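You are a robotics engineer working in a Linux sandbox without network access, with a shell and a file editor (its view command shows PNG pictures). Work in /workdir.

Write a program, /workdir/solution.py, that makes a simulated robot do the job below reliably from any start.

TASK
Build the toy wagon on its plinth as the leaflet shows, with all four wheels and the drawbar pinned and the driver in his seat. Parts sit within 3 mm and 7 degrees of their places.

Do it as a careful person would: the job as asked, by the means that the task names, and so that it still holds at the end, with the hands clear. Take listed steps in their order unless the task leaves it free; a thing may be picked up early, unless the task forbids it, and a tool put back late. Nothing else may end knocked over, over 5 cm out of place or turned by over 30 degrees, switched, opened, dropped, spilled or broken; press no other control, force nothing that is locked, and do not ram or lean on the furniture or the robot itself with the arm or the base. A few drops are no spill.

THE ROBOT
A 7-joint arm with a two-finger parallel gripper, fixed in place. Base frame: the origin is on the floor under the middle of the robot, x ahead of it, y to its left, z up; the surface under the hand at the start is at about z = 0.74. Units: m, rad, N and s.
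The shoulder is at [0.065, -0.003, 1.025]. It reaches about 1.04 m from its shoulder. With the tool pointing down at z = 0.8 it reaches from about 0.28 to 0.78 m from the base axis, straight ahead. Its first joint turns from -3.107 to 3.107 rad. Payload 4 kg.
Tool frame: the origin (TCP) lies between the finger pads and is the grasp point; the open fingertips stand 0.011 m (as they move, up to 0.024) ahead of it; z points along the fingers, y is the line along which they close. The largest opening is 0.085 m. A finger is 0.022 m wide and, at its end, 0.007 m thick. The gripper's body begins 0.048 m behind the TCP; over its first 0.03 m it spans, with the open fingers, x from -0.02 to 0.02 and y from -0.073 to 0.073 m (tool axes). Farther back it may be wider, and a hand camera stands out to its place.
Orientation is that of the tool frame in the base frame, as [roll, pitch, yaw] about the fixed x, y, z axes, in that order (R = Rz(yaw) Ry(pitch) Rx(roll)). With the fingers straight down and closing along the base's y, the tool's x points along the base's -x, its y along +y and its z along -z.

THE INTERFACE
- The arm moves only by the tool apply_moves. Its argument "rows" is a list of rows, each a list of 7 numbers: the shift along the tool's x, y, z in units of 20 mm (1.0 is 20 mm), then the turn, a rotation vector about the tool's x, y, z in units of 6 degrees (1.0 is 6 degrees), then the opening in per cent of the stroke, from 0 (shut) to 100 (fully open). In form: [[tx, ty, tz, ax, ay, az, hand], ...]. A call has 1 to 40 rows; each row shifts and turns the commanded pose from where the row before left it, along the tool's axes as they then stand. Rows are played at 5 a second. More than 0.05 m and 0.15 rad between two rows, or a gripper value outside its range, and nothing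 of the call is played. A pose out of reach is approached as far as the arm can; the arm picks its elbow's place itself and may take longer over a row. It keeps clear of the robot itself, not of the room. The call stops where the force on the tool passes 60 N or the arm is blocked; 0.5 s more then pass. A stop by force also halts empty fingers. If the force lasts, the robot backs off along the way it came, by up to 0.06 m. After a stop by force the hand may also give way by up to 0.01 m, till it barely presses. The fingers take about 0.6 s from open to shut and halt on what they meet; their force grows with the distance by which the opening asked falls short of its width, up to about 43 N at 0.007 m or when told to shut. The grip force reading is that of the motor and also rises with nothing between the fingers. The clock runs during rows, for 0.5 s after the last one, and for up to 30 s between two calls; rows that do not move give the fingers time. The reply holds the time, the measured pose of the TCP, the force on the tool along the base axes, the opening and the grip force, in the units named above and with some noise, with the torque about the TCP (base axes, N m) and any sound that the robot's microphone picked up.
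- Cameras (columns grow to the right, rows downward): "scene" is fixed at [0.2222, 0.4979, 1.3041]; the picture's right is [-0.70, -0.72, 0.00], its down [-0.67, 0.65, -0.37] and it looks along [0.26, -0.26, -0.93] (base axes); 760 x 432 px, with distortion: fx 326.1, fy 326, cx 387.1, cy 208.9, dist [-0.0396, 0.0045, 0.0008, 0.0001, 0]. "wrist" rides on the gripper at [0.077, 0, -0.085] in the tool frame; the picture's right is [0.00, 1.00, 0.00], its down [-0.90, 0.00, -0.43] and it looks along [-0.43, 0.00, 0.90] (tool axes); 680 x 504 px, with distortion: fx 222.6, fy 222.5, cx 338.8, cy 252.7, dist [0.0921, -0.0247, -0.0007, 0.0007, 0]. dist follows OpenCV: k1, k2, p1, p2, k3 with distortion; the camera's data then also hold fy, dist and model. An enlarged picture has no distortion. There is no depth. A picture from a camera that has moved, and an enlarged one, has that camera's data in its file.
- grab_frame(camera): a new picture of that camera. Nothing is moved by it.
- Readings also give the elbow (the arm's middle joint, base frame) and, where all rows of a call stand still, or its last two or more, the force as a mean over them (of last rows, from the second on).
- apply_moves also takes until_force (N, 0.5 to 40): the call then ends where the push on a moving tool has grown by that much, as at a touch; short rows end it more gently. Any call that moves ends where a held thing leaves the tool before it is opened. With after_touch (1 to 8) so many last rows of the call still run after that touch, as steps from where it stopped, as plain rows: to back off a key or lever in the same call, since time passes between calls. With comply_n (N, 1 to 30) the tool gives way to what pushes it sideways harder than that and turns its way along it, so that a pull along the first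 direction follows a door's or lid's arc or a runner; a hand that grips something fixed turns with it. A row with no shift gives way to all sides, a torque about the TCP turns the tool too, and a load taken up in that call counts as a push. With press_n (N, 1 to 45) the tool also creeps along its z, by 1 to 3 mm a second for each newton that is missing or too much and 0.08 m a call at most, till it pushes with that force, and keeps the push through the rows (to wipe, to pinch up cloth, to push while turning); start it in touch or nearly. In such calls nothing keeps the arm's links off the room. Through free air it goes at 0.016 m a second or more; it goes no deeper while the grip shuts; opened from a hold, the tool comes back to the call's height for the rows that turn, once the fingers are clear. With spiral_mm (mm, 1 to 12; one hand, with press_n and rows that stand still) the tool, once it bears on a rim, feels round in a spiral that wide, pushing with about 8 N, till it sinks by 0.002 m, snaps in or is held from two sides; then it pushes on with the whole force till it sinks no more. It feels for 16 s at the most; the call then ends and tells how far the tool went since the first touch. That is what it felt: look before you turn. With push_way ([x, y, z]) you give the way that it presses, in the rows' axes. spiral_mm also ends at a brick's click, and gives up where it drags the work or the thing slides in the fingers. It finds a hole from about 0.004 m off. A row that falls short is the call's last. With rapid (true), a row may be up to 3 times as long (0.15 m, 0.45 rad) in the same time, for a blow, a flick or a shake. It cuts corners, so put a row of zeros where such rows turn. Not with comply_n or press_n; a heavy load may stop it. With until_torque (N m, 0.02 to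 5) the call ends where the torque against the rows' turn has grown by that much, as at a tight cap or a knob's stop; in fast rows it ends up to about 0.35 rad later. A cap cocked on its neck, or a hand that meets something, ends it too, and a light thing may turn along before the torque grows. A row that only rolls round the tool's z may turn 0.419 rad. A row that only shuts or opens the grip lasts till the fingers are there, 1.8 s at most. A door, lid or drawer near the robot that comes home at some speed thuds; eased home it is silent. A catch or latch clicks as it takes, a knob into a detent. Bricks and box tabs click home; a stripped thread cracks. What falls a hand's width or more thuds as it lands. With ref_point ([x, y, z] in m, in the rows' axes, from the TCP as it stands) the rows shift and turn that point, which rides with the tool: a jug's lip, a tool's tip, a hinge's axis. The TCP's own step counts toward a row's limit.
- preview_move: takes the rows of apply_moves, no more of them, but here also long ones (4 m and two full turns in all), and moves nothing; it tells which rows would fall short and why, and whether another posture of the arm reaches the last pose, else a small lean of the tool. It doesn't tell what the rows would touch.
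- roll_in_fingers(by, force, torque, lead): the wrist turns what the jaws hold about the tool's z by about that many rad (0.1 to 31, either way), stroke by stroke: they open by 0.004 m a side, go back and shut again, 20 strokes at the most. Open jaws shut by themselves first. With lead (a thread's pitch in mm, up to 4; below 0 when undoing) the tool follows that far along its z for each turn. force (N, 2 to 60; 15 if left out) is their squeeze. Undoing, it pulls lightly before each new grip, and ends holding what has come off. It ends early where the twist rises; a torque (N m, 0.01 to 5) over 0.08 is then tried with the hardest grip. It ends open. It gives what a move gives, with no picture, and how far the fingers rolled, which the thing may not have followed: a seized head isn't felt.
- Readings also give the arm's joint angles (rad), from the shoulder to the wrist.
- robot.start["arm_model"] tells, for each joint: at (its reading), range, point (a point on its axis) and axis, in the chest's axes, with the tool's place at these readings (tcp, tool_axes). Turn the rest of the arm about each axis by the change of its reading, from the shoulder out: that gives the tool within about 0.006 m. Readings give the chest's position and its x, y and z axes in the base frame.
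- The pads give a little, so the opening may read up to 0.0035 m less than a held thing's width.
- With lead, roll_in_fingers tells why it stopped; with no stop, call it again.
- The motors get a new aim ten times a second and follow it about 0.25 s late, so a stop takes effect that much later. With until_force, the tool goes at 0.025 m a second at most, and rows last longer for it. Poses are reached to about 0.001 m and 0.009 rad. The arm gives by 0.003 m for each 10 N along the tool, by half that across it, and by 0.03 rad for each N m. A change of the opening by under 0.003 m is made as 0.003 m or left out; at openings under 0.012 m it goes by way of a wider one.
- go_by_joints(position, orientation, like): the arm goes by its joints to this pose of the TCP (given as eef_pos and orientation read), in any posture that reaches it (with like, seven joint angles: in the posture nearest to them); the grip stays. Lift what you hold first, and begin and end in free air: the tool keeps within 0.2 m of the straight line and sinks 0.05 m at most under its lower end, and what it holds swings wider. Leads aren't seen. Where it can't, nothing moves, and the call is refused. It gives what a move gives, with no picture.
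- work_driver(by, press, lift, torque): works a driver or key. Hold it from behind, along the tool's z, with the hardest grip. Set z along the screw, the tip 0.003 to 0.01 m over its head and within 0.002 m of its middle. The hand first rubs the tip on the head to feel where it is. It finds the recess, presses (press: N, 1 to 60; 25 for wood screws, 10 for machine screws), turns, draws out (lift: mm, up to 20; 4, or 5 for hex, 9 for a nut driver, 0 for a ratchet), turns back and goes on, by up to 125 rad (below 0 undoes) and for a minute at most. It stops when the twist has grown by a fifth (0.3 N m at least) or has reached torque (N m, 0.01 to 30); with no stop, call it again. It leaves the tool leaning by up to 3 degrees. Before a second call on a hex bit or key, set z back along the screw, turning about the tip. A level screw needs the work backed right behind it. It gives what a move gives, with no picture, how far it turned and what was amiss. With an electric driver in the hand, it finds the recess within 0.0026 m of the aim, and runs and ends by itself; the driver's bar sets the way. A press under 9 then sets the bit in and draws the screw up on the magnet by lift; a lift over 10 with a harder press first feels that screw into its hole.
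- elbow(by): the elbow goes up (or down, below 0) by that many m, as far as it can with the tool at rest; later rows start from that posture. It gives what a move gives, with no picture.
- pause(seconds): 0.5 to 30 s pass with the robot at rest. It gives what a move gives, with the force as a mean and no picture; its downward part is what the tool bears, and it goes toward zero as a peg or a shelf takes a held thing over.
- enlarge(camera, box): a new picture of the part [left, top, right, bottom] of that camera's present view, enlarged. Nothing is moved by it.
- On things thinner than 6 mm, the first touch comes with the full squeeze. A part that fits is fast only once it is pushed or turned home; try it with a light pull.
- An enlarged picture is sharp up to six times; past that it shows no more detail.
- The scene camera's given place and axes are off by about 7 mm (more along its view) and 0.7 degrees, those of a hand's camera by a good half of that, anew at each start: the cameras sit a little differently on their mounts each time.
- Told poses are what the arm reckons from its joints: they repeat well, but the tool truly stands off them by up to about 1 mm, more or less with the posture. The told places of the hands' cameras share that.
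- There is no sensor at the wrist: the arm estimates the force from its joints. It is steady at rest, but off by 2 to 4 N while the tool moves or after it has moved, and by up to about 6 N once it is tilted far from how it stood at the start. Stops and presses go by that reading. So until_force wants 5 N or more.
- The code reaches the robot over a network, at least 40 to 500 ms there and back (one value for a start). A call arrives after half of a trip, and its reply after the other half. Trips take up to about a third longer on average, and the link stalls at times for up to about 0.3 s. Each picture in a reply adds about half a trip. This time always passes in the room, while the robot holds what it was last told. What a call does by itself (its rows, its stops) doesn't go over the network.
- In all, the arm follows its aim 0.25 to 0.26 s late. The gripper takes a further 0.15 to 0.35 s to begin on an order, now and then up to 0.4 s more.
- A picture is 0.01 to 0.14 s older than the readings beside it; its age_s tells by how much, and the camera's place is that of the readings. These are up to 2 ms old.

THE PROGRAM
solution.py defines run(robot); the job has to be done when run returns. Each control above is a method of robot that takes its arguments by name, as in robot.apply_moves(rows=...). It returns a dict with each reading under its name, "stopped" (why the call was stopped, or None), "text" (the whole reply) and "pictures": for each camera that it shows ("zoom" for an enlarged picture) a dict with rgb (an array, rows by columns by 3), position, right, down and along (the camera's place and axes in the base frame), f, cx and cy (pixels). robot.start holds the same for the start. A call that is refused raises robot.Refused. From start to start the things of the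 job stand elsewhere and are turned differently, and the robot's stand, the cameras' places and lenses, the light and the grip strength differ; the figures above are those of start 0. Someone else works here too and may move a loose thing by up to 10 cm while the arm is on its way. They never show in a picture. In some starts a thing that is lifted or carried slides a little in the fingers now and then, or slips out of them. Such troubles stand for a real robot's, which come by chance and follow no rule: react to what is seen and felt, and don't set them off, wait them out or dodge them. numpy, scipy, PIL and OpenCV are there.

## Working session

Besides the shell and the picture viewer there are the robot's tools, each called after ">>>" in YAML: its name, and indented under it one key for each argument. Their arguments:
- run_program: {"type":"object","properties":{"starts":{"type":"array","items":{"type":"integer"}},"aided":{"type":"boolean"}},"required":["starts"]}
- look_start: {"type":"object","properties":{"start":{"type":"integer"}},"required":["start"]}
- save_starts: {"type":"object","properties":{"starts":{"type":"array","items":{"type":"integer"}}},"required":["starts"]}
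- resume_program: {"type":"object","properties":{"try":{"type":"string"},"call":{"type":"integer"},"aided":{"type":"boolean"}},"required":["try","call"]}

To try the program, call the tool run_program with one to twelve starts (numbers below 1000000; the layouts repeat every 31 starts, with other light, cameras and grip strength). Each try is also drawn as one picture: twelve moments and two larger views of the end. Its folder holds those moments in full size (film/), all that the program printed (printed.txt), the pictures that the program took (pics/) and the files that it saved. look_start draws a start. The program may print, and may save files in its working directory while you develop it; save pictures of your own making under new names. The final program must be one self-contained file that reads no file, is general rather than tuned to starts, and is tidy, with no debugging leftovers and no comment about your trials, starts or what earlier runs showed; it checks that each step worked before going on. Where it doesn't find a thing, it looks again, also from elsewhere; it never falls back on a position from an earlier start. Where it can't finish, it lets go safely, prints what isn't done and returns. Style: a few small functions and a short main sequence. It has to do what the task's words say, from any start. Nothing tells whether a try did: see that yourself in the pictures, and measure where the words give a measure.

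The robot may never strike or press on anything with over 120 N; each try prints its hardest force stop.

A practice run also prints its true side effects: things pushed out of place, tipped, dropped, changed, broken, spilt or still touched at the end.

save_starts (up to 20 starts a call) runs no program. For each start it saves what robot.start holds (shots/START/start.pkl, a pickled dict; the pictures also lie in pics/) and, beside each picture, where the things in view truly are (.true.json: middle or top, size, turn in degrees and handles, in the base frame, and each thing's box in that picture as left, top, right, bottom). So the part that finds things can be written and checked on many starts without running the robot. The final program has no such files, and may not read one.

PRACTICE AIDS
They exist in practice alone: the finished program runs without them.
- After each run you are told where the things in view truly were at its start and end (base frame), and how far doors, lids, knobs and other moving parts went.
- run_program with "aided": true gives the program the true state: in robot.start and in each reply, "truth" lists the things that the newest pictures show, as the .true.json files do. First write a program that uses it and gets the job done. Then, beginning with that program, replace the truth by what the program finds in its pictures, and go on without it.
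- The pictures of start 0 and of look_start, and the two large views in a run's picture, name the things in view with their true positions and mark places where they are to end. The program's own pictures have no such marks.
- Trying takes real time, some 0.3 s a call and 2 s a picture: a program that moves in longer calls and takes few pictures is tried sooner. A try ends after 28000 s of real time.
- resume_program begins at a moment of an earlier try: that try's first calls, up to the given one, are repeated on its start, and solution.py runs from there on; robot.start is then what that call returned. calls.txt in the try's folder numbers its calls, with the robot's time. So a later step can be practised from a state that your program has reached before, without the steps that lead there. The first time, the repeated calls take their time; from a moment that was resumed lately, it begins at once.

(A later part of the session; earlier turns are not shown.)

```bash
cd /workdir && cat src/70_work.py
```

```text
# ---------------------------------------------------------------- handling

TOUCH = 8.0  # N
HOVER = 7.0  # how far before a slot a part is looked at
NUDGES = ((0, 0), (-1.8, 0), (1.8, 0), (0, 1.8), (0, -1.8), (-3.6, 0), (3.6, 0))


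class Builder:
    """Finds, takes and puts in parts."""

    def __init__(self, arm):
        self.arm, self.bench = arm, Bench()
        self.held, self.grasp, self.width = None, None, None
        self.misses = []  # where grips and shoves have been tried since a part was last got hold of

    def in_hand(self):
        self.held.pose = self.arm.tool @ self.grasp
        return self.held

    def balls(self):
        """What moves with the tool."""
        if self.held is None:
            return np.vstack([hand_balls(round(self.arm.opening)), finger_shape(round(self.arm.asked)).balls])
        own = self.held.shape.balls
        return np.vstack([hand_balls(self.width), np.c_[moved(self.grasp, own[:, :3]), own[:, 3]]])

    def cross_to(self, end):
        """Goes to a pose by the lowest way that clears everything, known or not."""
        arm, things, balls = self.arm, self.bench.others() + self.bench.floors, self.balls()
        for level in BOARD + np.array([58, 78, 100, 120, 140, 165, 200, 240]):
            first, last = (shifted(pose, Z * max(level - lowest(balls, pose), 0)) for pose in (arm.tool, end))
            path = [first, *arm.swing(first, last)]
            dense = [pose for leg in zip(path, path[1:]) for pose in line(*leg, step=12, turn=0.05)]
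            if clearance(balls, dense, things).min() >= 11:
                break
        arm.follow(line(arm.tool, first) + path + [last] + line(last, end, 30) + [end])
        self.check_grip()

    def travel(self, end, careful=0.0):
        """Goes up, across and down to a pose, in a plain posture; the last part of the way down is felt."""
        arm, above = self.arm, shifted(end, careful * Z)
        for attempt in range(3):
            arm.raise_elbow()
            if self.held is None and (arm.is_wound() or attempt == 2):
                self.cross_to(arm.rest())
                arm.unwind()
            self.cross_to(above)
            if arm.is_at(above):
                break
            if DEBUG: print('Astray', (arm.joints / DEG).round(), above[:3, 3].round(), arm.tool[:3, 3].round(), (arm.posture(above)[0] / DEG).round())
        else:
            raise Setback("the arm does not get where it should")
        if careful and not arm.move(end, 5, until_force=1.5 * TOUCH):
            arm.move(above)
            raise Setback("something is in the way")

    def check_grip(self):
        if self.held is not None and self.arm.opening < 2.5:
            name, self.held = self.held.kind.name, None
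            raise Setback(f"the {name} has slipped out of the fingers")

    def survey(self, wide=False):
        """Looks over the whole jig, or the bench around it, then closely at what is in doubt."""
        arm, bench, views = self.arm, self.bench, []
        arm.asked = STROKE
        for y in np.array([315, 105, -105, -315]) * np.copysign(1 + wide / 8, arm.tool[1, 3]):
            self.travel(upright(0, (-150 + 30 * wide, y, 215 + 30 * wide)) @ frame(turn=Y * (15 + 8 * wide) * DEG))
            corners = product((-265, 215 + 180 * wide), (y - 200, y + 200), [BOARD])
            views.append(arm.look(np.array(list(corners))))
        for slot in bench.holders:
            bench.examine(slot, views)
        bench.track(views)
        for part in bench.parts:
            part.is_close = False
        self.clear_up(bench.discover(views))

    def clear_up(self, doubts):
        looked = [(0, 0, 999)]
        for doubt in doubts:
            if any(kind.colour == doubt.kind.colour for kind in self.bench.missing()) and len(looked) < 6:
                if norm(doubt.middle - looked).min() > 35:
                    looked.append(doubt.middle)
                    self.inspect(doubt)

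    def search(self, kind):
        """Looks for a lost part around the jig, then where the wagon and the holders may hide it."""
        self.survey(wide=True)
        for x, y in ((-90, 0), (0, 60), (0, -60), (100, 40), (100, -40), (40, 320), (-100, 305), (-100, -285)):
            if kind in self.bench.missing():
                self.inspect(Part(PIN, PIN.lying(X, 0, np.array([x, y, BOARD]))))

    def check_wagon(self):
        """Looks from both sides at all that has been put in, and more closely at what does not seem to sit."""
        arm, bench, views = self.arm, self.bench, []
        slots = [slot for slot in bench.places if bench.part_in(slot) or slot is bench.open_places()[0]]
        arm.asked = STROKE
        for side in np.array([1, -1]) * np.copysign(1, arm.tool[1, 0]):
            self.travel(frame((-30, side * 50, 100), np.radians((-20 * side, -10, 0))) @ upright(side * np.pi / 2))
            views.append(arm.look(np.array(list(product((-185, 110), (-50 * side, 110 * side), (BOARD, 50))))))
        for slot in slots:
            expected = bench.part_in(slot)
            bench.examine(slot, views)
            if expected and not bench.is_filled(slot):
                bench.examine(slot, self.stereo(expected, bench.part_in(slot)))
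        bench.track(views)
        self.clear_up(bench.discover(views))

    def stereo(self, thing, double=None):
        """Two close views of a thing, from where least of it is hidden; none if it is out of reach."""
        arm, others, options = self.arm, self.bench.others(thing, double), []
        outward = unit(np.cross(thing.middle - arm.shoulder, Z))
        near = [other for other in others if other.distance([thing.middle]) < 90]
        points = thing.corners[thing.corners[:, 2] >= thing.middle[2]]
        arm.asked = STROKE
        for spin, lean, distance in product(range(0, 360, 30), (0, 18, 36), (105, 150)):
            aimed = frame(thing.middle, outward * lean * DEG) @ upright(spin * DEG)
            pair = np.array([aimed @ frame((-30, side, -distance)) for side in (-60, 60)])
            cost = arm.strain(pair).sum() + abs(arm.roll(aimed) - arm.joints[6]) + distance / 40
            for eye in (pair @ arm.mount)[:, :3, 3]:
                cost += 25 * np.mean(np.any([other.hides(points, eye, -0.5) for other in near], axis=0))
            options.append((cost + 12 - clearance(self.balls(), pair, others).min(), pair))
        (cost, pair), views = min(options, key=lambda option: option[0]), []
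        for pose in sorted(pair if np.isfinite(cost) else [], key=lambda pose: norm((pose - arm.tool)[:3, 3])):
            self.travel(pose)
            views.append(arm.look(np.vstack([thing.corners, thing.middle + ring(8) * 62]), 12))
        return views

    def inspect(self, part):
        """Looks closely at where a loose part is thought to be, and notes what truly lies there."""
        bench, views = self.bench, self.stereo(part)
        bench.parts = [other for other in bench.parts if other is not part]
        bench.track(views)
        known = list(bench.parts)
        bench.discover(views)
        for new in bench.parts:
            new.is_close |= new not in known and norm(new.middle - part.middle) < 25

    def verify(self, slot):
        """Looks at a slot from here and, if no part shows seated in it, from two better places."""
        expected = self.bench.part_in(slot) or Part(slot.kind, slot.pose)
        self.bench.examine(slot, [self.arm.look(np.vstack([expected.corners, expected.middle + ring(8) * 45]))])
        if not self.bench.is_filled(slot):
            self.bench.examine(slot, self.stereo(expected, self.bench.part_in(slot)))

    def sight_source(self, station, tool):
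        """From just before the grip, sees that the part is still there. Gives the tool's pose, set right."""
        bench, part, before = self.bench, station.part, station.part.pose
        views = [self.arm.look(np.vstack([part.corners, tool[:3, 3] + ring(8) * 50]))]
        bench.track(views)
        if station.slot:
            bench.examine(station.slot, views)
            part = bench.part_in(station.slot)
        count = len(bench.parts)
        bench.discover(views)
        if part not in bench.parts or len(bench.parts) > count:
            raise Setback(f"things have moved at the {station.kind.name}")
        return part, part.kind.aligned(part.pose, before) @ inv(before) @ tool

    def take(self, station, grip):
        arm, width, tool = self.arm, station.kind.widths[grip], station.tool(grip)
        arm.asked = max(width + PLAY, 45)
        self.travel(tool @ frame(Z * -BACK))
        part, tool = self.sight_source(station, tool)
        opening = max(width + np.linspace(PLAY, LEAST_PLAY, 3),
                      key=lambda opening: clearance(hand_balls(opening), tool, self.bench.others(part), 3)[0])
        arm.set_fingers(opening)
        path = line(arm.tool, tool @ frame(Z * -40), 5) + line(tool @ frame(Z * -40), tool @ frame(Z * -8), 5)
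        if not (arm.follow(path, until_force=TOUCH) and arm.move(tool, 1.5, until_force=TOUCH)):
            if DEBUG: print('   touched', (inv(tool) @ arm.tool)[:3, 3].round(1), arm.force)
            if norm((arm.tool - tool)[:3, 3]) > 3:
                arm.move(arm.tool @ frame(Z * -40))
                raise Setback(f"the fingers meet something on their way to the {part.kind.name}")
            arm.move(shifted(arm.tool, Z))
        arm.set_fingers(0)
        if DEBUG: print('   shut', round(arm.opening, 1), 'of', width, (inv(tool) @ arm.tool)[:3, 3].round(1), arm.force.round(1))
        if not -4.5 < arm.opening - width < 2:
            arm.set_fingers(opening)
            arm.move(arm.tool @ frame(Z * -40))
            raise Setback(f"the fingers have missed the {part.kind.name}")
        self.bench.parts.remove(part)
        self.held, self.width = part, width
        self.grasp = frame(moved(inv(arm.tool), tool[:3, 3]) * (1, 0, 1)) @ inv(tool) @ part.pose

    def lift(self, out):
        arm, free = self.arm, shifted(self.arm.tool, out)
        if not arm.follow(line(arm.tool, free, 5) + line(free, shifted(free, 10 * Z), 5), until_force=25):
            self.check_grip()
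            raise Setback(f"the {self.held.kind.name} does not come free")

    def sight_held(self, slot=None):
        """Measures how the part sits in the fingers and, in the same picture, where the slot is."""
        arm, bench, part = self.arm, self.bench, self.in_hand()
        views = [arm.look(np.vstack([part.corners, (slot.pose[:3, 3] if slot else part.middle) + ring(8) * 42]))]
        pads, others, fits = arm.tool @ frame(Z * (fingertip(self.width) - 6)), bench.others(), []
        least = 0.9 * edge_count(part, views, others)
        for turn, along, aside in product((0, 12, -12, 26, -26), (0, 6, -6), (0, 6, -6)):
            guess = Thing(part.shape, pads @ frame((aside, 0, along), Y * turn * DEG) @ inv(pads) @ part.pose)
            fits.append(fit(guess, views, (1.5, 0.5, 1.5, 1.5, 6, 1.5), others, 4, pads, least))
            if fits[-1][1] > (0.65 if len(fits) == 1 else 0.8):
                break
        pose, score = max(fits, key=lambda entry: entry[1])
        unslid = fit(part, views, (0.15, 0.5, 0.15, 1.5, 0.6, 1.5), others, 2, pads)
        if DEBUG: d = inv(pads) @ pose @ inv(part.pose) @ pads; print('   (loose', d[:3, 3].round(1), (turn_of(d) / DEG).round(1), round(score, 2), round(unslid[1], 2))
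        if unslid[1] > 0.87 * score:
            pose, score = unslid
        if DEBUG: d = inv(pads) @ pose @ inv(part.pose) @ pads; print('   in hand', d[:3, 3].round(1), (turn_of(d) / DEG).round(1), round(score, 2), len(fits))
        if score < SURE:
            raise Setback(f"the {part.kind.name} does not show well in the fingers")
        self.grasp = inv(arm.tool) @ pose
        if slot and not bench.refit(slot.host, views, self.in_hand()):
            bench.refit(slot.host, [arm.look(slot.host.corners)], self.in_hand())

    def aim(self, slot, out):
        """The tool's pose that has the part in line with the slot, so far out of its seat."""
        return shifted(slot.kind.aligned(slot.pose, self.in_hand().pose), slot.way * out) @ inv(self.grasp)

    def line_up(self, slot):
        """Brings the part before the slot's mouth, looking again after every large correction."""
        for _ in range(4):
            self.sight_held(slot)
            seated, hover = self.aim(slot, slot.drop), self.aim(slot, slot.depth + HOVER)
            if clearance(hand_balls(self.width), seated, self.bench.others() + self.bench.floors[1:])[0] < -2:
                raise Setback(f"the {slot.kind.name} has slid too far in the fingers")
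            if norm((hover - self.arm.tool)[:3, 3]) < 3 and angle_between(hover, self.arm.tool) < 3 * DEG:
                break
            self.arm.move(hover, 5, until_force=1.5 * TOUCH)

    def approach(self, slot, nudge):
        """Closes in on the mouth. The part is taken to be off by the nudge: away from the camera, and aside."""
        sight = self.in_hand().pose[:3, 3] - (self.arm.tool @ self.arm.mount)[:3, 3]
        aside = unit(np.cross(slot.way, sight))
        self.grasp = shifted(self.grasp, nudge @ np.array([np.cross(aside, slot.way), aside]) @ self.arm.tool[:3, :3])
        for gap in (4.5, 2):
            self.arm.move(self.aim(slot, slot.depth + gap), 1.5, until_force=TOUCH)

    def push_in(self, slot, force):
        """Pushes along the slot until the part sits or is held up. Gives how far it is still short."""
        self.arm.move(self.aim(slot, slot.drop or (0 if slot.kind is DRAWBAR else -0.8)), 1.5, until_force=force)
        self.check_grip()
        if DEBUG: print('   pushed', np.round(np.array(slot.offset(self.in_hand())) / (1, 1, DEG), 1), 'of', slot.depth, self.arm.force.round(1))
        return slot.offset(self.in_hand())[0] - slot.drop

    def twist(self, slot, feed, count=4):
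        """Turns the part to and fro about the slot's axis, so many times, while it goes in by the feed."""
        out = slot.offset(self.in_hand())[0]
        turns = np.tile([1, 2, 1, 0, -1, -2, -1, 0], count) * (0.14 if slot.is_tight else 0.07 if slot.kind.is_round else 0.025)
        way = line(self.arm.tool, self.aim(slot, out - feed), count=len(turns))
        self.arm.follow([pose @ self.grasp @ frame(turn=Z * turn) @ inv(self.grasp) for pose, turn in zip(way, turns)])
        self.check_grip()

    def giving(self, slot):
        """Notes how far a pin has slid up in the fingers. Gives how far the slot has sunk with a tipping chassis."""
        chassis, pin = self.bench.chassis, self.in_hand()
        views = [self.arm.look(np.vstack([chassis.corners, pin.corners]))]
        pose, score = fit(chassis, views, (1, 1.5, 1.5, 4, 2, 0.5), [*self.bench.parts, pin], 6)
        if score < SURE:
            raise Setback("the chassis does not show well")
        slid, score = fit(pin, views, (0.3, 0.3, 4, 1, 1, 1), self.bench.others(), 3)
        if DEBUG: print('   slid', (slid - pin.pose)[:3, 3].round(1), round(score, 2))
        if score > SURE:
            self.grasp = self.grasp @ frame(Z * (slid - pin.pose)[2, 3])
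        return (slot.pose - pose @ slot.local)[2, 3]

    def work_in(self, slot):
        """Twists a tight pin in, no faster than it slides: a straight push would tip the chassis.
        Gives how far it is still short."""
        if slot.offset(self.in_hand())[0] > slot.depth:
            self.arm.move(self.aim(slot, slot.depth - 2.5), 0.5, until_force=TOUCH)
        shorts = []
        while True:
            sunk = self.giving(slot)
            shorts.append(slot.offset(self.in_hand())[0] + sunk)
            if DEBUG: print('   twisted', np.round(np.array(slot.offset(self.in_hand())) / (1, 1, DEG), 1), 'sunk', round(sunk, 1), self.arm.force.round(1), truth_of('linch', self.held.middle))
            gains = -np.diff([shorts[0] + 1.5, *shorts])
            is_home = shorts[-1] < -1 or (shorts[-1] < 1.2 and gains[-1] < 0.6 and len(shorts) > 1)
            is_on_rim = shorts[-1] > slot.depth - 1.2 and (sunk > 0.8 or len(shorts) > 1)
            is_stuck = gains[-3:].sum() < 0.8 and len(shorts) > 3
            if is_home or is_on_rim or is_stuck or self.arm.force[2] > 3 * TOUCH:
                return shorts[-1]
            self.twist(slot, np.clip(gains[-1] + 1.0 - 1.2 * sunk, -1, min(5, shorts[-1] + 1.2)))

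    def seat(self, slot):
        """Takes a part that is in line with its slot home. Gives how far it is still short."""
        if slot.is_tight:
            return self.work_in(slot)
        short = self.push_in(slot, TOUCH)
        if 1.5 < short < slot.depth + 1.5 and slot.way[2] and slot in self.bench.places:
            self.twist(slot, 3, count=2)
            return self.push_in(slot, TOUCH)
        return self.push_in(slot, 1.5 * TOUCH) if 1.5 < short < slot.depth - slot.drop - 4 else short

    def put_in(self, slot, tool):
        self.travel(shifted(tool, slot.way * (slot.depth + HOVER - slot.drop)), careful=20)
        for nudge in NUDGES:
            self.line_up(slot)
            grasp = self.grasp
            self.approach(slot, nudge)
            if self.seat(slot) < (slot.depth - 5 if slot.is_tight else min(slot.depth - slot.drop - 5.5, 5)):
                return
            if slot.is_tight:
                self.twist(slot, -5)
            self.grasp = grasp
            self.arm.move(self.aim(slot, slot.depth + HOVER), 5, until_force=25)
        raise Setback(f"the {slot.kind.name} does not go in")

    def lay_down(self, tool):
        self.travel(shifted(tool, 12 * Z), careful=15)
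        self.arm.move(shifted(tool, -0.5 * Z), 1.2, until_force=0.8 * TOUCH)

    def let_go(self):
        arm, part = self.arm, self.in_hand()
        self.held, part.is_close = None, False
        self.bench.parts.append(part)
        arm.set_fingers(self.width + PLAY)
        arm.move(arm.tool @ frame(Z * -20), 5, until_force=20)
        arm.asked = max(self.width + PLAY, 45)
        arm.move(arm.tool @ frame(Z * (20 - BACK)), 12)

    def transfer(self, start, grip, end):
        """Takes a part from one station to another. A grip that fails is less likely to be chosen again."""
        self.misses.append(start.part.middle)
        try:
            self.take(start, grip)
            self.misses.clear()
            if end.slot and end.slot is start.slot:
                self.seat(end.slot)
            elif end.slot:
                self.lift(start.out)
                self.put_in(end.slot, end.tool(grip))
            else:
                self.lift(start.out)
                self.lay_down(end.tool(grip))
        except Setback:
            start.kind.costs[grip] += 1.5
            raise
        self.let_go()
        if end.slot:
            self.verify(end.slot)

    def set_down(self):
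        """Lowers what the hand holds onto a free spot, however it hangs, and lets go."""
        arm, tool = self.arm, plan_release(self.arm, self.bench, self.in_hand(), hand_balls(self.width + PLAY))
        with suppress(Setback):
            self.travel(shifted(tool, 35 * Z))
        if self.held is not None:
            arm.move(shifted(arm.tool, Z * ((tool - arm.tool)[2, 3] - 3)), 2, until_force=0.8 * TOUCH)
            self.let_go()

    def tries_at(self, part):
        return sum(norm(part.middle - place) < 4 for place in self.misses)

    def shove(self, part):
        """Pushes or rolls a loose part toward where it can be gripped. Tells whether there was a way to."""
        arm, bench = self.arm, self.bench
        plans = list(islice(shoves(arm, bench, part), 1 + 3 * self.tries_at(part))) if bench.is_loose(part) else []
        if plans:
            start, stroke, press = plans[-1]
            if DEBUG: print('Shove', part.kind.name, part.middle.round(), stroke.round(), start[:3, 2].round(2))
            self.misses.append(part.middle)
            arm.asked = 0
            self.travel(shifted(start, 4 * Z), careful=35)
            arm.move(shifted(start, -press * Z), 1.5, until_force=1.5 * TOUCH)
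            arm.move(shifted(arm.tool, stroke), 2.5, until_force=1.5 * TOUCH)
            arm.move(shifted(arm.tool, 12 * Z), 2.5)
            part.pose, part.is_close = shifted(part.pose, (arm.tool - start)[:3, 3] * (1, 1, 0)), False
            self.inspect(part)
        return bool(plans)

    def choose(self, slot):
        """The parts that have to move next for the slot to be filled, and a plan for one of them, or None."""
        arm, bench = self.arm, self.bench
        spares = [part for part in bench.parts if part.kind is slot.kind and bench.slot_of(part) not in bench.places]
        in_the_way = [part for part in filter(bench.is_loose, bench.others())
                      if blocks(part, slot) or is_hemmed_in(arm, bench, part, slot)]
        spares = list(filter(slot.holds, bench.parts)) or [part for part in in_the_way if part in spares] or spares
        in_the_way = [part for part in in_the_way if part not in spares]
        plan = plan_for(arm, bench, spares, slot) if spares and not in_the_way else None
        if plan and plan[2].slot:
            start, grip, end = plan
            hand = hand_balls(start.kind.widths[grip] + PLAY), [end.tool(grip), shifted(end.tool(grip), end.out)]
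            in_the_way = [part for part in filter(bench.is_loose, bench.others(start.part))
                          if clearance(*hand, [part], 3).min() < 3]
        return (in_the_way[:1], plan_aside(arm, bench, in_the_way[0])) if in_the_way else (spares, plan)

    def fill(self, slot):
        """Does what filling a place takes: searching, looking closely, clearing the way and moving parts."""
        bench = self.bench
        for _ in range(20):
            if bench.is_filled(slot):
                return
            if DEBUG: print('STEP', bench.places.index(slot), slot.kind.name)
            parts, plan = self.choose(slot)
            vague = [part for part in ([plan[0].part] if plan else parts) if bench.is_loose(part) and not part.is_close]
            if not parts:
                self.search(slot.kind)
                if not self.choose(slot)[0]:
                    raise Setback(f"no spare {slot.kind.name} is to be seen")
            elif vague:
                self.inspect(vague[0])
            elif plan:
                start, grip, _ = plan
                tries = self.tries_at(start.part)
                is_risky = tries % 3 == 2 or (tries == 0 and start.costs[:, grip].min() > 25)
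                if not (is_risky and self.shove(start.part)):
                    self.transfer(*plan)
            elif not any(self.shove(part) for part in parts):
                raise Setback(f"no way is found to take the {parts[0].kind.name}")
        raise Setback(f"no headway is made with the {slot.kind.name}")

    def withdraw(self):
        """Leaves the hand empty and well clear of everything."""
        if self.held is not None:
            self.set_down()
        self.travel(upright(0, (-150, 0, 215)) @ frame(turn=Y * 15 * DEG))


def build(builder):
    """Fills the places in their order. After a setback it empties the hand and looks over everything again."""
    bench, fewest, setbacks = builder.bench, len(builder.bench.places), 0
    while setbacks < 8:
        try:
            if builder.held is not None:
                builder.set_down()
            builder.survey()
            if setbacks:
                builder.check_wagon()
            for slot in bench.places:
                builder.fill(slot)
            builder.check_wagon()
            if not bench.open_places():
                return
            raise Setback("not every part sits in its place")
        except Setback as setback:
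            print("Setback:", setback)
            setbacks = 1 if len(bench.open_places()) < fewest else setbacks + 1
            fewest = min(fewest, len(bench.open_places()))


def run(robot):
    builder = Builder(Arm(robot))
    try:
        measure_wagon(builder.arm)
        build(builder)
        builder.withdraw()
    except Setback as setback:
        print("Stopped:", setback)
    left = [slot.kind.name for slot in builder.bench.open_places()]
    print("Not done: " + ", ".join(left) if left else "The wagon is built.")
```

```bash
cd /workdir && cat src/60_plan.py src/50_bench.py
```

```text
# ---------------------------------------------------------------- choosing grips

BACK = 50.0  # how far along its own axis the open hand stands off a part before and after a grip
TRANSFER = 9.0  # what it costs to take a part up once more, against the costs of awkward poses and narrow gaps


class Station:
    """A pose where a part is taken or left, with the tool's pose and its cost for every grip and symmetric turn."""

    def __init__(self, arm, kind, pose, out, slot=None, part=None, cost=0.0):
        if kind.is_round:
            level = pose[2, :3] if abs(pose[2, 2]) < 0.97 else pose[0, :3]
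            pose = pose @ frame(turn=Z * heading(level))
        self.kind, self.pose, self.out, self.slot, self.part, self.is_checked = kind, pose, out, slot, part, False
        self.tools = pose @ kind.same[:, None] @ kind.grips
        passed = self.tools, shifted(self.tools, out + 45 * Z), shifted(self.tools @ frame(Z * -BACK), 25 * Z)
        self.costs = cost + np.mean([arm.strain(tools) for tools in passed], axis=0)
        if slot and slot.is_tight:
            self.costs[:, 1::2] = self.costs[:, kind.grips[:, 2, 2] > -0.99] = np.inf

    def check(self, bench, mover):
        """Adds the cost of coming near things. Loose parts that are in the way at a slot can be cleared first.
        Gives the least cost."""
        things = bench.others(self.part or mover)
        loose = [thing for thing in things if self.slot and not self.part and bench.is_loose(thing)]
        things, is_tight = [thing for thing in things if thing not in loose], self.slot and self.slot.is_tight
        play = 0 if is_tight else LEAST_PLAY if self.part else PLAY
        for width, shift in product(np.unique(self.kind.widths), (0 * Z, self.out, self.out + 20 * Z)):
            chosen = (self.kind.widths == width) & np.isfinite(self.costs)
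            balls, tools = hand_balls(width + play), shifted(self.tools[chosen], shift)
            gaps = clearance(balls, tools, things, 5)
            gaps[clearance(balls, tools, bench.floors[1:], 1) < 0.4] = 0
            crowded = clearance(balls, tools, loose, 3) < 3
            self.costs[chosen] += np.where(gaps > 0.5, (5 - gaps) ** 2 / 5 + TRANSFER * crowded, np.inf)
        if is_tight:
            self.costs = np.mean([np.roll(self.costs, twist, axis=0) for twist in (-1, 0, 1)], axis=0)
        self.is_checked = True
        return (self.costs + self.kind.costs).min()

    def grip_costs(self):
        return self.costs.min(axis=0) + (not self.is_checked)

    def tool(self, grip):
        return self.tools[self.costs[:, grip].argmin(), grip]


def way_out(bench, part):
    """The shortest slide after which a loose part can be lifted, or None if it is boxed in."""
    things = bench.others(part)
    least = min(2, clearance(part.shape.balls, part.pose, things)[0] - 0.5)
    for slide in [0 * X] + [length * way for length in range(10, 110, 10) for way in ring(12)]:
        path = [slide * share + 2 * Z for share in (0.25, 0.5, 0.75)] + [slide + rise * Z for rise in range(2, 80, 6)]
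        if clearance(part.shape.balls, [shifted(part.pose, step) for step in path], things, 3).min() >= least:
            return slide + 2 * Z
    return None


def free_spots(bench, mover, count=3):
    """Points of the board, off the wagon's sides and front, with most room around them."""
    points = np.array([(x, y, BOARD + 5) for x in range(-180, 70, 10) for y in range(-390, 400, 10) if abs(y) > 80])
    room = np.min([thing.distance(points) for thing in bench.others(mover)], axis=0)
    room = np.minimum(room, norm(np.maximum(np.abs(points[:, :2]) - (100, 135), 0)))
    room = np.minimum(room, np.minimum(points[:, 0] - BOARD_X[0], BOARD_X[1] - points[:, 0]) + 10)
    room -= np.abs(points[:, 1]) / 25
    for _ in range(count):
        best = points[room.argmax()]
        room[norm(points - best) < 150] = -np.inf
        yield best - 5 * Z


def source(arm, bench, part, cost=0.0):
    slot = bench.slot_of(part)
    out = slot.way * (slot.depth + 4 - slot.offset(part)[0]) if slot else way_out(bench, part)
    return Station(arm, part.kind, part.pose, 2 * Z if out is None else out, slot, part, cost + 30 * (out is None))


def goal(arm, slot):
    return Station(arm, slot.kind, shifted(slot.pose, slot.way * slot.drop), slot.way * (slot.depth + 4), slot)


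def spots(arm, bench, kind, mover):
    """Stations on the free board, where a part stays clear of everything and of the edges."""
    for spot, up, yaw in product(free_spots(bench, mover), kind.ups[:kind.steady], range(0, 360, 30)):
        laid = Part(kind, kind.lying(up, yaw * DEG, spot))
        is_on_board = bench.floors[1].distance(laid.corners * (1, 1, 0) + BENCH * Z).max() < 0
        if (yaw == 0 or up[0] or not kind.is_round) and is_on_board:
            gap = clearance(laid.shape.balls, laid.pose, bench.others(mover), 20)[0]
            if gap > 6 and not any(blocks(laid, slot) for slot in bench.open_places()):
                yield Station(arm, kind, laid.pose, 2 * Z, cost=(20 - gap) / 4)


def blocks(part, slot):
    """Whether a loose part lies in the way of what goes into the slot."""
    if norm(part.middle - slot.pose[:3, 3]) > 220:
        return False
    path = [shifted(slot.pose, slot.way * out) for out in np.linspace(0, slot.depth + 12, 8)]
    return clearance(slot.kind.shape.balls, path, [part], 4).min() < 4


def is_hemmed_in(arm, bench, part, slot):
    """Whether a loose part would be hard to grip beside what goes into the slot, and can still be got away."""
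    seated = Part(slot.kind, slot.pose)
    if clearance(part.shape.balls, part.pose, [seated], 45)[0] >= 45:
        return False
    bench.parts.append(seated)
    cost = source(arm, bench, part).check(bench, part)
    bench.parts.remove(seated)
    return cost > 10 and bool(plan_aside(arm, bench, part) or next(shoves(arm, bench, part), None))


def next_transfer(bench, sources, stops, goals):
    """The first transfer of the cheapest way from a source to a goal: where from, by which grip and where to.
    Each stop pairs a station where the part can be left with that where it is taken up again."""
    mover = sources[0].part if len(sources) == 1 else None
    extra = sources[0].kind.costs + TRANSFER
    puts, takes = goals + [stop[0] for stop in stops], [stop[1] for stop in stops] + sources
    while True:
        put_costs, take_costs = (np.array([station.grip_costs() for station in group]) for group in (puts, takes))
        remaining = np.full(len(takes), np.inf)
        for _ in range(5):
            onward = put_costs + np.r_[np.zeros(len(goals)), remaining[:len(stops)]][:, None]
            totals = take_costs + extra + onward.min(axis=0)
            remaining = totals.min(axis=1)
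        take, route = len(stops) + remaining[len(stops):].argmin(), []
        if not np.isfinite(remaining[take]):
            return None
        while take >= 0 and len(route) < 5:
            grip = totals[take].argmin()
            put = onward[:, grip].argmin()
            route.append((takes[take], grip, puts[put]))
            take = put - len(goals)
        unchecked = {station for transfer in route for station in transfer[::2] if not station.is_checked}
        if not unchecked:
            if DEBUG: print('  route', round(remaining[len(stops):].min(), 1), [(a.pose[:3, 3].round().tolist(), int(g), b.pose[:3, 3].round().tolist()) for a, g, b in route])
            return route[0]
        for station in unchecked:
            station.check(bench, mover)


def plan_for(arm, bench, parts, slot):
    """The next transfer that brings one of the parts nearer to the slot, or None."""
    sources = [source(arm, bench, part, norm(part.middle - slot.pose[:3, 3]) / 100) for part in parts]
    stops = [(station, station) for station in spots(arm, bench, slot.kind, parts[0] if len(parts) == 1 else None)]
    stops += [(goal(arm, holder), Station(arm, slot.kind, holder.pose, holder.way * holder.depth, holder))
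              for holder in bench.holders if holder.kind is slot.kind and not bench.part_in(holder)]
    return next_transfer(bench, sources, stops, [goal(arm, slot)])


def plan_aside(arm, bench, part):
    """The transfer that takes a part out of the way, or None."""
    goals = list(spots(arm, bench, part.kind, part))
    goals += [goal(arm, holder) for holder in bench.holders if holder.kind is part.kind and not bench.part_in(holder)]
    return next_transfer(bench, [source(arm, bench, part)], [], goals) if goals else None


def plan_release(arm, bench, part, hand):
    """The tool's pose that has a held part, however it hangs, as low on a free spot as it gets."""
    options = []
    for spot, spin, lean in product(free_spots(bench, None), range(0, 360, 30), range(-45, 46, 15)):
        tool = upright(spin * DEG) @ frame(turn=Y * lean * DEG)
        laid = Thing(part.shape, tool @ inv(arm.tool) @ part.pose)
        foot = min(laid.corners[:, 2].min(), lowest(hand, tool) - 1)
        tool = shifted(tool, spot - np.r_[laid.middle[:2], foot])
        cost = arm.strain(shifted(tool, 60 * Z)) + (laid.middle[2] - foot) / 2 - clearance(hand, tool, bench.others())
        options.append((cost[0], tool))
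    return min(options, key=lambda option: option[0])[1]


def helpful_shifts(arm, bench, part, floor, ways):
    """The shifts along the level ways that bring a loose part to where it is easier to grip, the best first."""
    things = bench.others(part) + [bench.floors[1]] * (floor is bench.floors[2])
    lengths, options = np.arange(0, 95, 5), []
    for way in ways:
        poses = [shifted(part.pose, length * way) for length in lengths]
        gaps = clearance(part.shape.balls, poses, things, 30)
        under = (part.centre + np.outer(lengths, way)) * (1, 1, 0) + floor.middle[2] * Z
        margins = -floor.distance(under)
        count = np.minimum.accumulate((gaps > min(gaps[0] - 1, 3)) & (margins > min(margins[0] - 1, 25))).sum()
        costs = np.maximum(norm((under - arm.shoulder)[:, :2]) - 620, 0) / 6 + lengths / 10 - (gaps + margins) / 4
        stations = [Station(arm, part.kind, pose, 2 * Z, part=part) for pose in poses[:count:2]]
        costs = costs[:count:2] + [min(station.check(bench, part), 40) for station in stations]
        if costs.min() < costs[0] - 1:
            options.append((costs.min(), lengths[2 * costs.argmin()] * way))
    return [shift for _, shift in sorted(options, key=lambda option: option[0])]


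def tips_on(point, spin, lean):
    """The tool's pose that has the lowest part of the shut fingertips at a point."""
    tool = frame(turn=lean) @ upright(spin)
    corners = moved(tool, CORNERS * (PAD_HALF_WIDTH, 7, 0) + Z * fingertip(0))
    return shifted(tool, point - corners[corners[:, 2] < corners[:, 2].min() + 0.5].mean(axis=0))


def rolls(arm, bench, part, floor):
    """Strokes that roll a lying round part under the fingertips; it goes half as far as they do."""
    pose, half, _ = max(part.shape.solids, key=lambda solid: solid[1].prod())
    top, side = (part.pose @ pose)[:3, 3] + half[0] * Z, unit(np.cross(Z, part.pose[:3, 2]))
    for shift in helpful_shifts(arm, bench, part, floor, (side, -side)):
        way = unit(shift)
        for lead, lean, flip in product((8, 2, -3), (0, 15, -15, 30, -30), (0, np.pi)):
            start = tips_on(top - lead * way, heading(way) + flip, way * lean * DEG)
            yield start, way * 2 * min(lead + 8, norm(shift)), 3.5


def pushes(arm, bench, part, floor):
    """Strokes that push a part along, aimed at its centre of mass."""
    leans = [0 * Z] + [way * angle * DEG for angle in (20, 35, 50) for way in ring(12)]
    foot = np.r_[part.centre[:2], floor.pose[2, 3] + 2.5]
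    tools = np.array([tips_on(foot, spin * DEG, lean) for lean, spin in product(leans, range(0, 360, 45))])
    tools = tools[lowest(hand_balls(0), tools) > foot[2] - 1]
    for shift in helpful_shifts(arm, bench, part, floor, moved(frame(turn=Z * 7.5 * DEG), ring(24))):
        way = unit(shift)
        costs = arm.strain(shifted(tools, 60 * Z - 30 * way)) + 4 * np.abs(way @ tools[:, :3, :2]).min(axis=1)
        for tool in tools[np.argsort(costs)[:np.sum(costs < 12)]]:
            backs = np.array([shifted(tool, -way * back) for back in range(110, 0, -2)])
            yield backs[np.argmax(clearance(hand_balls(0), backs, [part], 4) < 4) - 1], shift + 5 * way, 0.0


def shoves(arm, bench, part):
    """The ways to move a loose part that can't be gripped with the shut fingers: where they start, their stroke and
    by how much they press down. A part that can roll is never pushed, for it may jam and shoot off."""
    floor = min(bench.floors, key=lambda floor: abs(floor.pose[2, 3] - part.corners[:, 2].min()))
    balls, things = hand_balls(0), bench.others(part) + bench.floors[1:]
    strokes = rolls if part.kind.is_round and abs(part.pose[2, 2]) < 0.5 else pushes
    for start, stroke, press in strokes(arm, bench, part, floor):
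        path = [shifted(start, stroke * share) for share in np.linspace(0, 1, 8)]
        rises = np.array([shifted(pose, rise * Z) for pose in (start, path[-1]) for rise in (15, 30, 50)])
        if arm.strain(rises).max() < 12 and clearance(balls, [*path, *rises], things, 2).min() > 1:
            if clearance(balls, rises[:3], [part], 3).min() > 2:
                yield start, stroke, press
# ---------------------------------------------------------------- what is where

FREE, LEVEL = (6, 6, 6, 12, 12, 12), (5, 5, 0.2, 0.3, 0.3, 10)  # spreads of a part at any pose, and of one at rest
SURE = 0.5  # the share of a part's edges that has to be seen


def square(size):
    return np.ones((int(size) | 1,) * 2, np.uint8)


def outline_guesses(kind, view, evidence, pixel, level):
    """For each way that the kind can lie, the poses whose outlines take in most evidence around the pixel."""
    middle = view.at_height(pixel, level + 6)
    scale = 56 * view.grain(middle) / norm(np.ptp(kind.shape.corners, axis=0))
    window = cv2.warpAffine(evidence, np.c_[np.eye(2) * scale, 64 - pixel * scale], (128, 128))
    for up in kind.ups:
        trials = []
        for yaw in range(0, 360, 360 if kind.is_round and up[0] == 0 else 8):
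            thing = Thing(kind.shape, kind.lying(up, yaw * DEG, middle - 6 * Z))
            stamp = view.draw(np.zeros((88, 88), np.float32), thing, [kind.colour], pixel - 44 / scale, scale)
            _, merit, _, spot = cv2.minMaxLoc(cv2.matchTemplate(window, stamp, cv2.TM_CCORR))
            shift = view.at_height(pixel + (np.array(spot) - 20) / scale, level + 6) - middle
            trials.append((merit / scale ** 2, Part(kind, shifted(thing.pose, shift))))
        merits = np.array([trial[0] for trial in trials])
        peaks = np.all([merits >= np.roll(merits, k) for k in range(-6, 7)], axis=0)
        yield from (trials[k] for k in np.flatnonzero(peaks))


def coverage(part, evidence):
    """From 0 to 1, how well a part's outline and the evidence near it cover each other in the views."""
    agreed = disputed = 0
    for view, marks in evidence.items():
        own = view.draw(np.zeros(marks.shape, np.uint8), part, [part.kind.colour])
        gap = cv2.distanceTransform(1 - own, cv2.DIST_L2, 3)
        agreed += np.sum(marks[gap == 0] > 0)
        disputed += np.sum(marks[gap == 0] < 0) + np.sum(marks[(gap > 1) & (gap < 6 / view.grain(part.middle))] > 0)
    return agreed / (agreed + disputed + 1)


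class Bench:
    """The jig around the chassis, the parts that have been seen, and the places where they belong."""

    def __init__(self):
        self.chassis = chassis = Thing(CHASSIS, frame())
        self.leaflet = Thing(Shape(100).box((-4, 30), (62, 500), (0, 330)), frame((133, 0, BENCH), Y * 25 * DEG))
        self.floors = [Thing(Shape(100).box(xs, ys, (-thickness, 0)), frame(Z * top)) for xs, ys, top, thickness in (
            ((-96, 96), (-36, 36), 0, 1), (BOARD_X, BOARD_Y, BOARD, 60), ((-250, 400), (-560, 560), BENCH, 200))]
        self.fixtures = [chassis, self.leaflet, Thing(block_shape(73, 43, 23), frame(Z * -40))]
        self.parts, self.holders = [], []
        for x, y in product((-50, 40), (-195, 195)):
            self.holders += [Slot(WHEEL, self.add_block((x, y, -51), 31.8, 15.9), frame(Z * 19, X * np.pi / 2), Z * 11)]
        for kind, top, half, holes, radius, depth, drop in (
                (STAKE, (-17.5, 322.5, -48), (39, 39), list(product((-22.5, 22.5), repeat=2)), 5.6, 12, 3),
                (PIN, (-130, 305, -34), (13.9, 55.9), [(0, -40), (0, 0), (0, 40)], 3, 26, 8),
                (PIN, (-130, -285, -34), (13.9, 35.9), [(0, -20), (0, 20)], 3, 26, 8)):
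            block = self.add_block(top, *half, holes, radius)
            self.holders += [Slot(kind, block, frame((*hole, -depth)), Z * depth, drop) for hole in holes]
        block = self.add_block((-160, -150, -50), 11.9, 31.9, [(0, -18), (0, 18)], 4.5)
        self.holders += [Slot(SEAT, block, frame(), Z * 10, 3)]
        self.homes = {fixture: fixture.pose for fixture in self.fixtures}
        self.places = [
            *(Slot(WHEEL, chassis, frame((x, side * 60.5, AXLE), X * np.pi / 2), Y * side * 39.5)
              for x, side in AXLE_ENDS),
            *(Slot(PIN, chassis, frame((x, side * 77.5, AXLE - 20)), Z * 26, is_tight=True) for x, side in AXLE_ENDS),
            Slot(DRAWBAR, chassis, frame((*HITCH_HOLE, -21.6)), X * -26),
            Slot(PIN, chassis, frame((*HITCH_HOLE, -26)), Z * 26, is_tight=True),
            *(Slot(STAKE, chassis, frame((*hole, -12)), Z * 12) for hole in STAKE_HOLES),
            *(Slot(RAIL, chassis, frame((37, y, 49.1)), Z * 12) for y in (28, -28)),
            Slot(SEAT, chassis, frame((-52, 0, 0)), Z * 10),
            Slot(DRIVER, chassis, frame((-52, 0, 9)), Z * 9)]

    def add_block(self, top, half_x, half_y, holes=(), radius=0):
        self.fixtures.append(Thing(block_shape(half_x, half_y, top[2] - BOARD, holes, radius), frame(top)))
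        return self.fixtures[-1]

    def others(self, *left_out):
        return [thing for thing in self.fixtures + self.parts if thing not in left_out]

    def slot_of(self, part):
        return next((slot for slot in self.places + self.holders if slot.holds(part)), None)

    def is_loose(self, thing):
        return thing in self.parts and not self.slot_of(thing)

    def part_in(self, slot):
        return next((part for part in self.parts if slot.holds(part)), None)

    def is_filled(self, slot):
        part = self.part_in(slot)
        return part is not None and np.all(np.array(slot.offset(part)) < (2.0, 2.2, 6 * DEG))

    def open_places(self):
        return [slot for slot in self.places if not self.is_filled(slot)]

    def missing(self):
        return [kind for kind in KINDS if sum(part.kind is kind for part in self.parts) < kind.count]

    def evidence(self, view, colour):
        """1 where the view shows the colour and nothing known accounts for it, 0 where it can't tell, else -1."""
        rgb = view.blurred(1.0)
        like, (covered, owned) = likeness(rgb, colour), np.zeros((2, *rgb.shape[:2]), np.uint8)
        deck, board, bench = self.floors
        if colour == BROWN:
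            around = cv2.morphologyEx(rgb[..., 1], cv2.MORPH_CLOSE, square(22 * view.f / (view.eye[2] - BOARD)))
            like = np.minimum(like, np.clip((1 - rgb[..., 1] / (around + 1)) / 0.22, 0, 1))
        if colour == WOOD:
            view.draw(view.draw(owned, bench), board, ())
        alike = (WOOD, BROWN, RED, BLUE, YELLOW) if colour in (WOOD, BROWN) else (colour,)
        if WOOD in alike:
            view.draw(view.draw(owned, self.chassis), deck, None if colour == WOOD else ())
        for thing in (self.leaflet, view.fingers, *(part for part in self.parts if part.kind.colour in alike)):
            view.draw(owned, thing)
        for thing in self.others():
            view.draw(covered, thing)
        return np.float32(np.maximum(2 * like - 1, covered - 1.0) * (cv2.dilate(owned, square(3 + view.f / 90)) == 0))

    def patches(self, view, evidence):
        """The middles of the patches of evidence that are about as large as a part, with the levels under them."""
        _, _, stats, centres = cv2.connectedComponentsWithStats(
            cv2.morphologyEx(np.uint8(evidence > 0.2), cv2.MORPH_OPEN, square(2 + view.f / 300)))
        for area, pixel in sorted(zip(stats[1:, 4], centres[1:]), key=lambda patch: -patch[0])[:12]:
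            points = np.array([view.at_height(pixel, floor.pose[2, 3] + 6) for floor in self.floors])
            levels = [floor.pose[2, 3] for floor, point in zip(self.floors, points) if floor.distance([point]) < 35]
            if self.floors[1].distance([points[1] - 36 * Z]) < -20:
                levels.remove(BENCH)
            if levels and 70 < area * view.grain(points[1]) ** 2 < 12000:
                yield pixel, levels

    def identify(self, colour, evidence, view, pixel, levels):
        """The part that explains a patch best in all views."""
        guesses = [guess for kind, level in product(KINDS, levels) if kind.colour == colour
                   for guess in outline_guesses(kind, view, evidence[view], pixel, level)]
        guesses = sorted((guess for guess in guesses if self.misfit(guess[1]) < 9), key=lambda guess: -guess[0])
        parts = [part for merit, part in guesses[:10] if merit > 0.7 * guesses[0][0]]
        for part in parts:
            gloss = 0.3 * (colour == YELLOW)  # the share of a part that may mirror the jig
            part.score = self.measure(part, list(evidence)) * min(coverage(part, evidence) / (1 - gloss), 1)
            part.score /= 1 + (self.misfit(part) / 5) ** 4
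        return max(parts, key=lambda part: part.score, default=None)

    def misfit(self, part):
        """How far a part would float above, or sink into, what is around it."""
        return abs(clearance(part.shape.balls, part.pose, self.others(part) + self.floors)[0])

    def measure(self, part, views):
        """Fits a loose part to views from several places, level with what it lies on if that fits too."""
        others = self.others(part)
        part.pose, score = fit(part, views, FREE if len(views) > 1 else LEVEL, others, reach=5)
        rested = self.rested(part)
        if rested is not None:
            pose, level_score = fit(Thing(part.shape, rested), views, LEVEL, others, reach=2)
            if level_score > 0.85 * score:
                part.pose, score = pose, max(score, level_score)
        return score

    def rested(self, part):
        """The part's pose set right onto a floor, or None if it doesn't seem to rest on one."""
        up, kind = part.pose[2, :3], part.kind
        turns = [frame(turn=Z * heading(up) * kind.is_round) @ flip for flip in kind.flips]
        nearest = max(np.vstack([moved(turn, kind.ups) for turn in turns]), key=up.dot)
        pose = frame(part.middle, turn_between(part.pose[:3, :3] @ nearest, Z)) @ shifted(part.pose, -part.middle)
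        foot = Thing(part.shape, pose).corners[:, 2].min()
        level = min((floor.pose[2, 3] for floor in self.floors), key=lambda top: abs(top - foot))
        return shifted(pose, Z * (level - foot)) if nearest @ up > np.cos(7 * DEG) and -5 < foot - level < 3 else None

    def refit(self, host, views, *held):
        """Fits the chassis or a holder as the views show it, and takes along what it holds."""
        home = self.homes[host]
        spread = (1.5, 1.5, 0.1 if host is self.chassis else 0.3, 0.05, 0.05, 0.4)
        pose, score = fit(Thing(host.shape, home), views, spread, [*self.others(host), *held], 3.5, home)
        if DEBUG: print('   host', (pose - self.homes[host])[:3, 3].round(1), round(turn_of(pose)[2] / DEG, 2), round(score, 2))
        if score > SURE:
            for part in [self.part_in(slot) for slot in self.places + self.holders if slot.host is host]:
                if part is not None:
                    part.pose = pose @ inv(host.pose) @ part.pose
            host.pose = pose
        return score > SURE

    def examine(self, slot, views):
        """Notes whether the views show a part in the slot, and how deep it sits."""
        along, across = (3, 0.4) if self.refit(slot.host, views) and slot in self.places else (0.5, 1.5)
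        self.parts = [part for part in self.parts if not slot.holds(part)]
        spread, fits = np.r_[np.where(slot.way, along, across), 2, 2, 2], []
        least = 0.85 * edge_count(Part(slot.kind, slot.pose), views, self.others())
        for out in np.arange(0, slot.depth - 1, 5.5):
            part = Part(slot.kind, shifted(slot.pose, slot.way * out))
            part.pose, part.score = fit(part, views, spread, self.others(), reach=3, least=least)
            fits.append(part)
            if part.score > 0.8:
                break
        part = max(fits, key=lambda part: part.score + 0.05 * (part is fits[0]))
        if DEBUG: print('   examine', slot.kind.name, slot.pose[:3, 3].round(), np.round(np.array(slot.offset(part)) / (1, 1, DEG), 1), round(part.score, 2))
        if part.score > SURE and slot.holds(part):
            self.parts.append(part)

    def track(self, views):
        """Follows the loose parts that the views take in, and forgets those that are no longer where they were."""
        for part in list(filter(self.is_loose, self.parts)):
            others = self.others(part)
            if any(view.shows(part.corners, others).mean() > 0.6 for view in views):
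                part.pose, score = fit(part, views, LEVEL, others)
                if DEBUG: print('   track', part.kind.name, part.middle.round(1), round(score, 2))
                if score < SURE:
                    self.parts.remove(part)

    def discover(self, views):
        """Adds the loose parts that the views show. Gives those that are in doubt, the likeliest first."""
        doubts = []
        for colour in (RED, BLUE, YELLOW, BROWN) + (WOOD,) * (STAKE in self.missing()):
            evidence = {view: self.evidence(view, colour) for view in views}
            for view in views:
                tried = [(-99, -99)]
                while patch := next((p for p in self.patches(view, evidence[view]) if norm(p[0] - tried).min() > 3), None):
                    tried.append(patch[0])
                    part = self.identify(colour, evidence, view, *patch)
                    if DEBUG and part: print('   blob', part.kind.name, part.middle.round(1), part.pose[2, :3].round(2), round(part.score, 2))
                    if part is not None and part.score > (0.45 if part.kind in self.missing() else 0.6):
                        self.parts.append(part)
                        evidence = {each: self.evidence(each, colour) for each in views}
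                    elif part is not None:
                        doubts.append(part)
        return sorted((part for part in doubts if part.score > 0.05), key=lambda part: -part.score)
```

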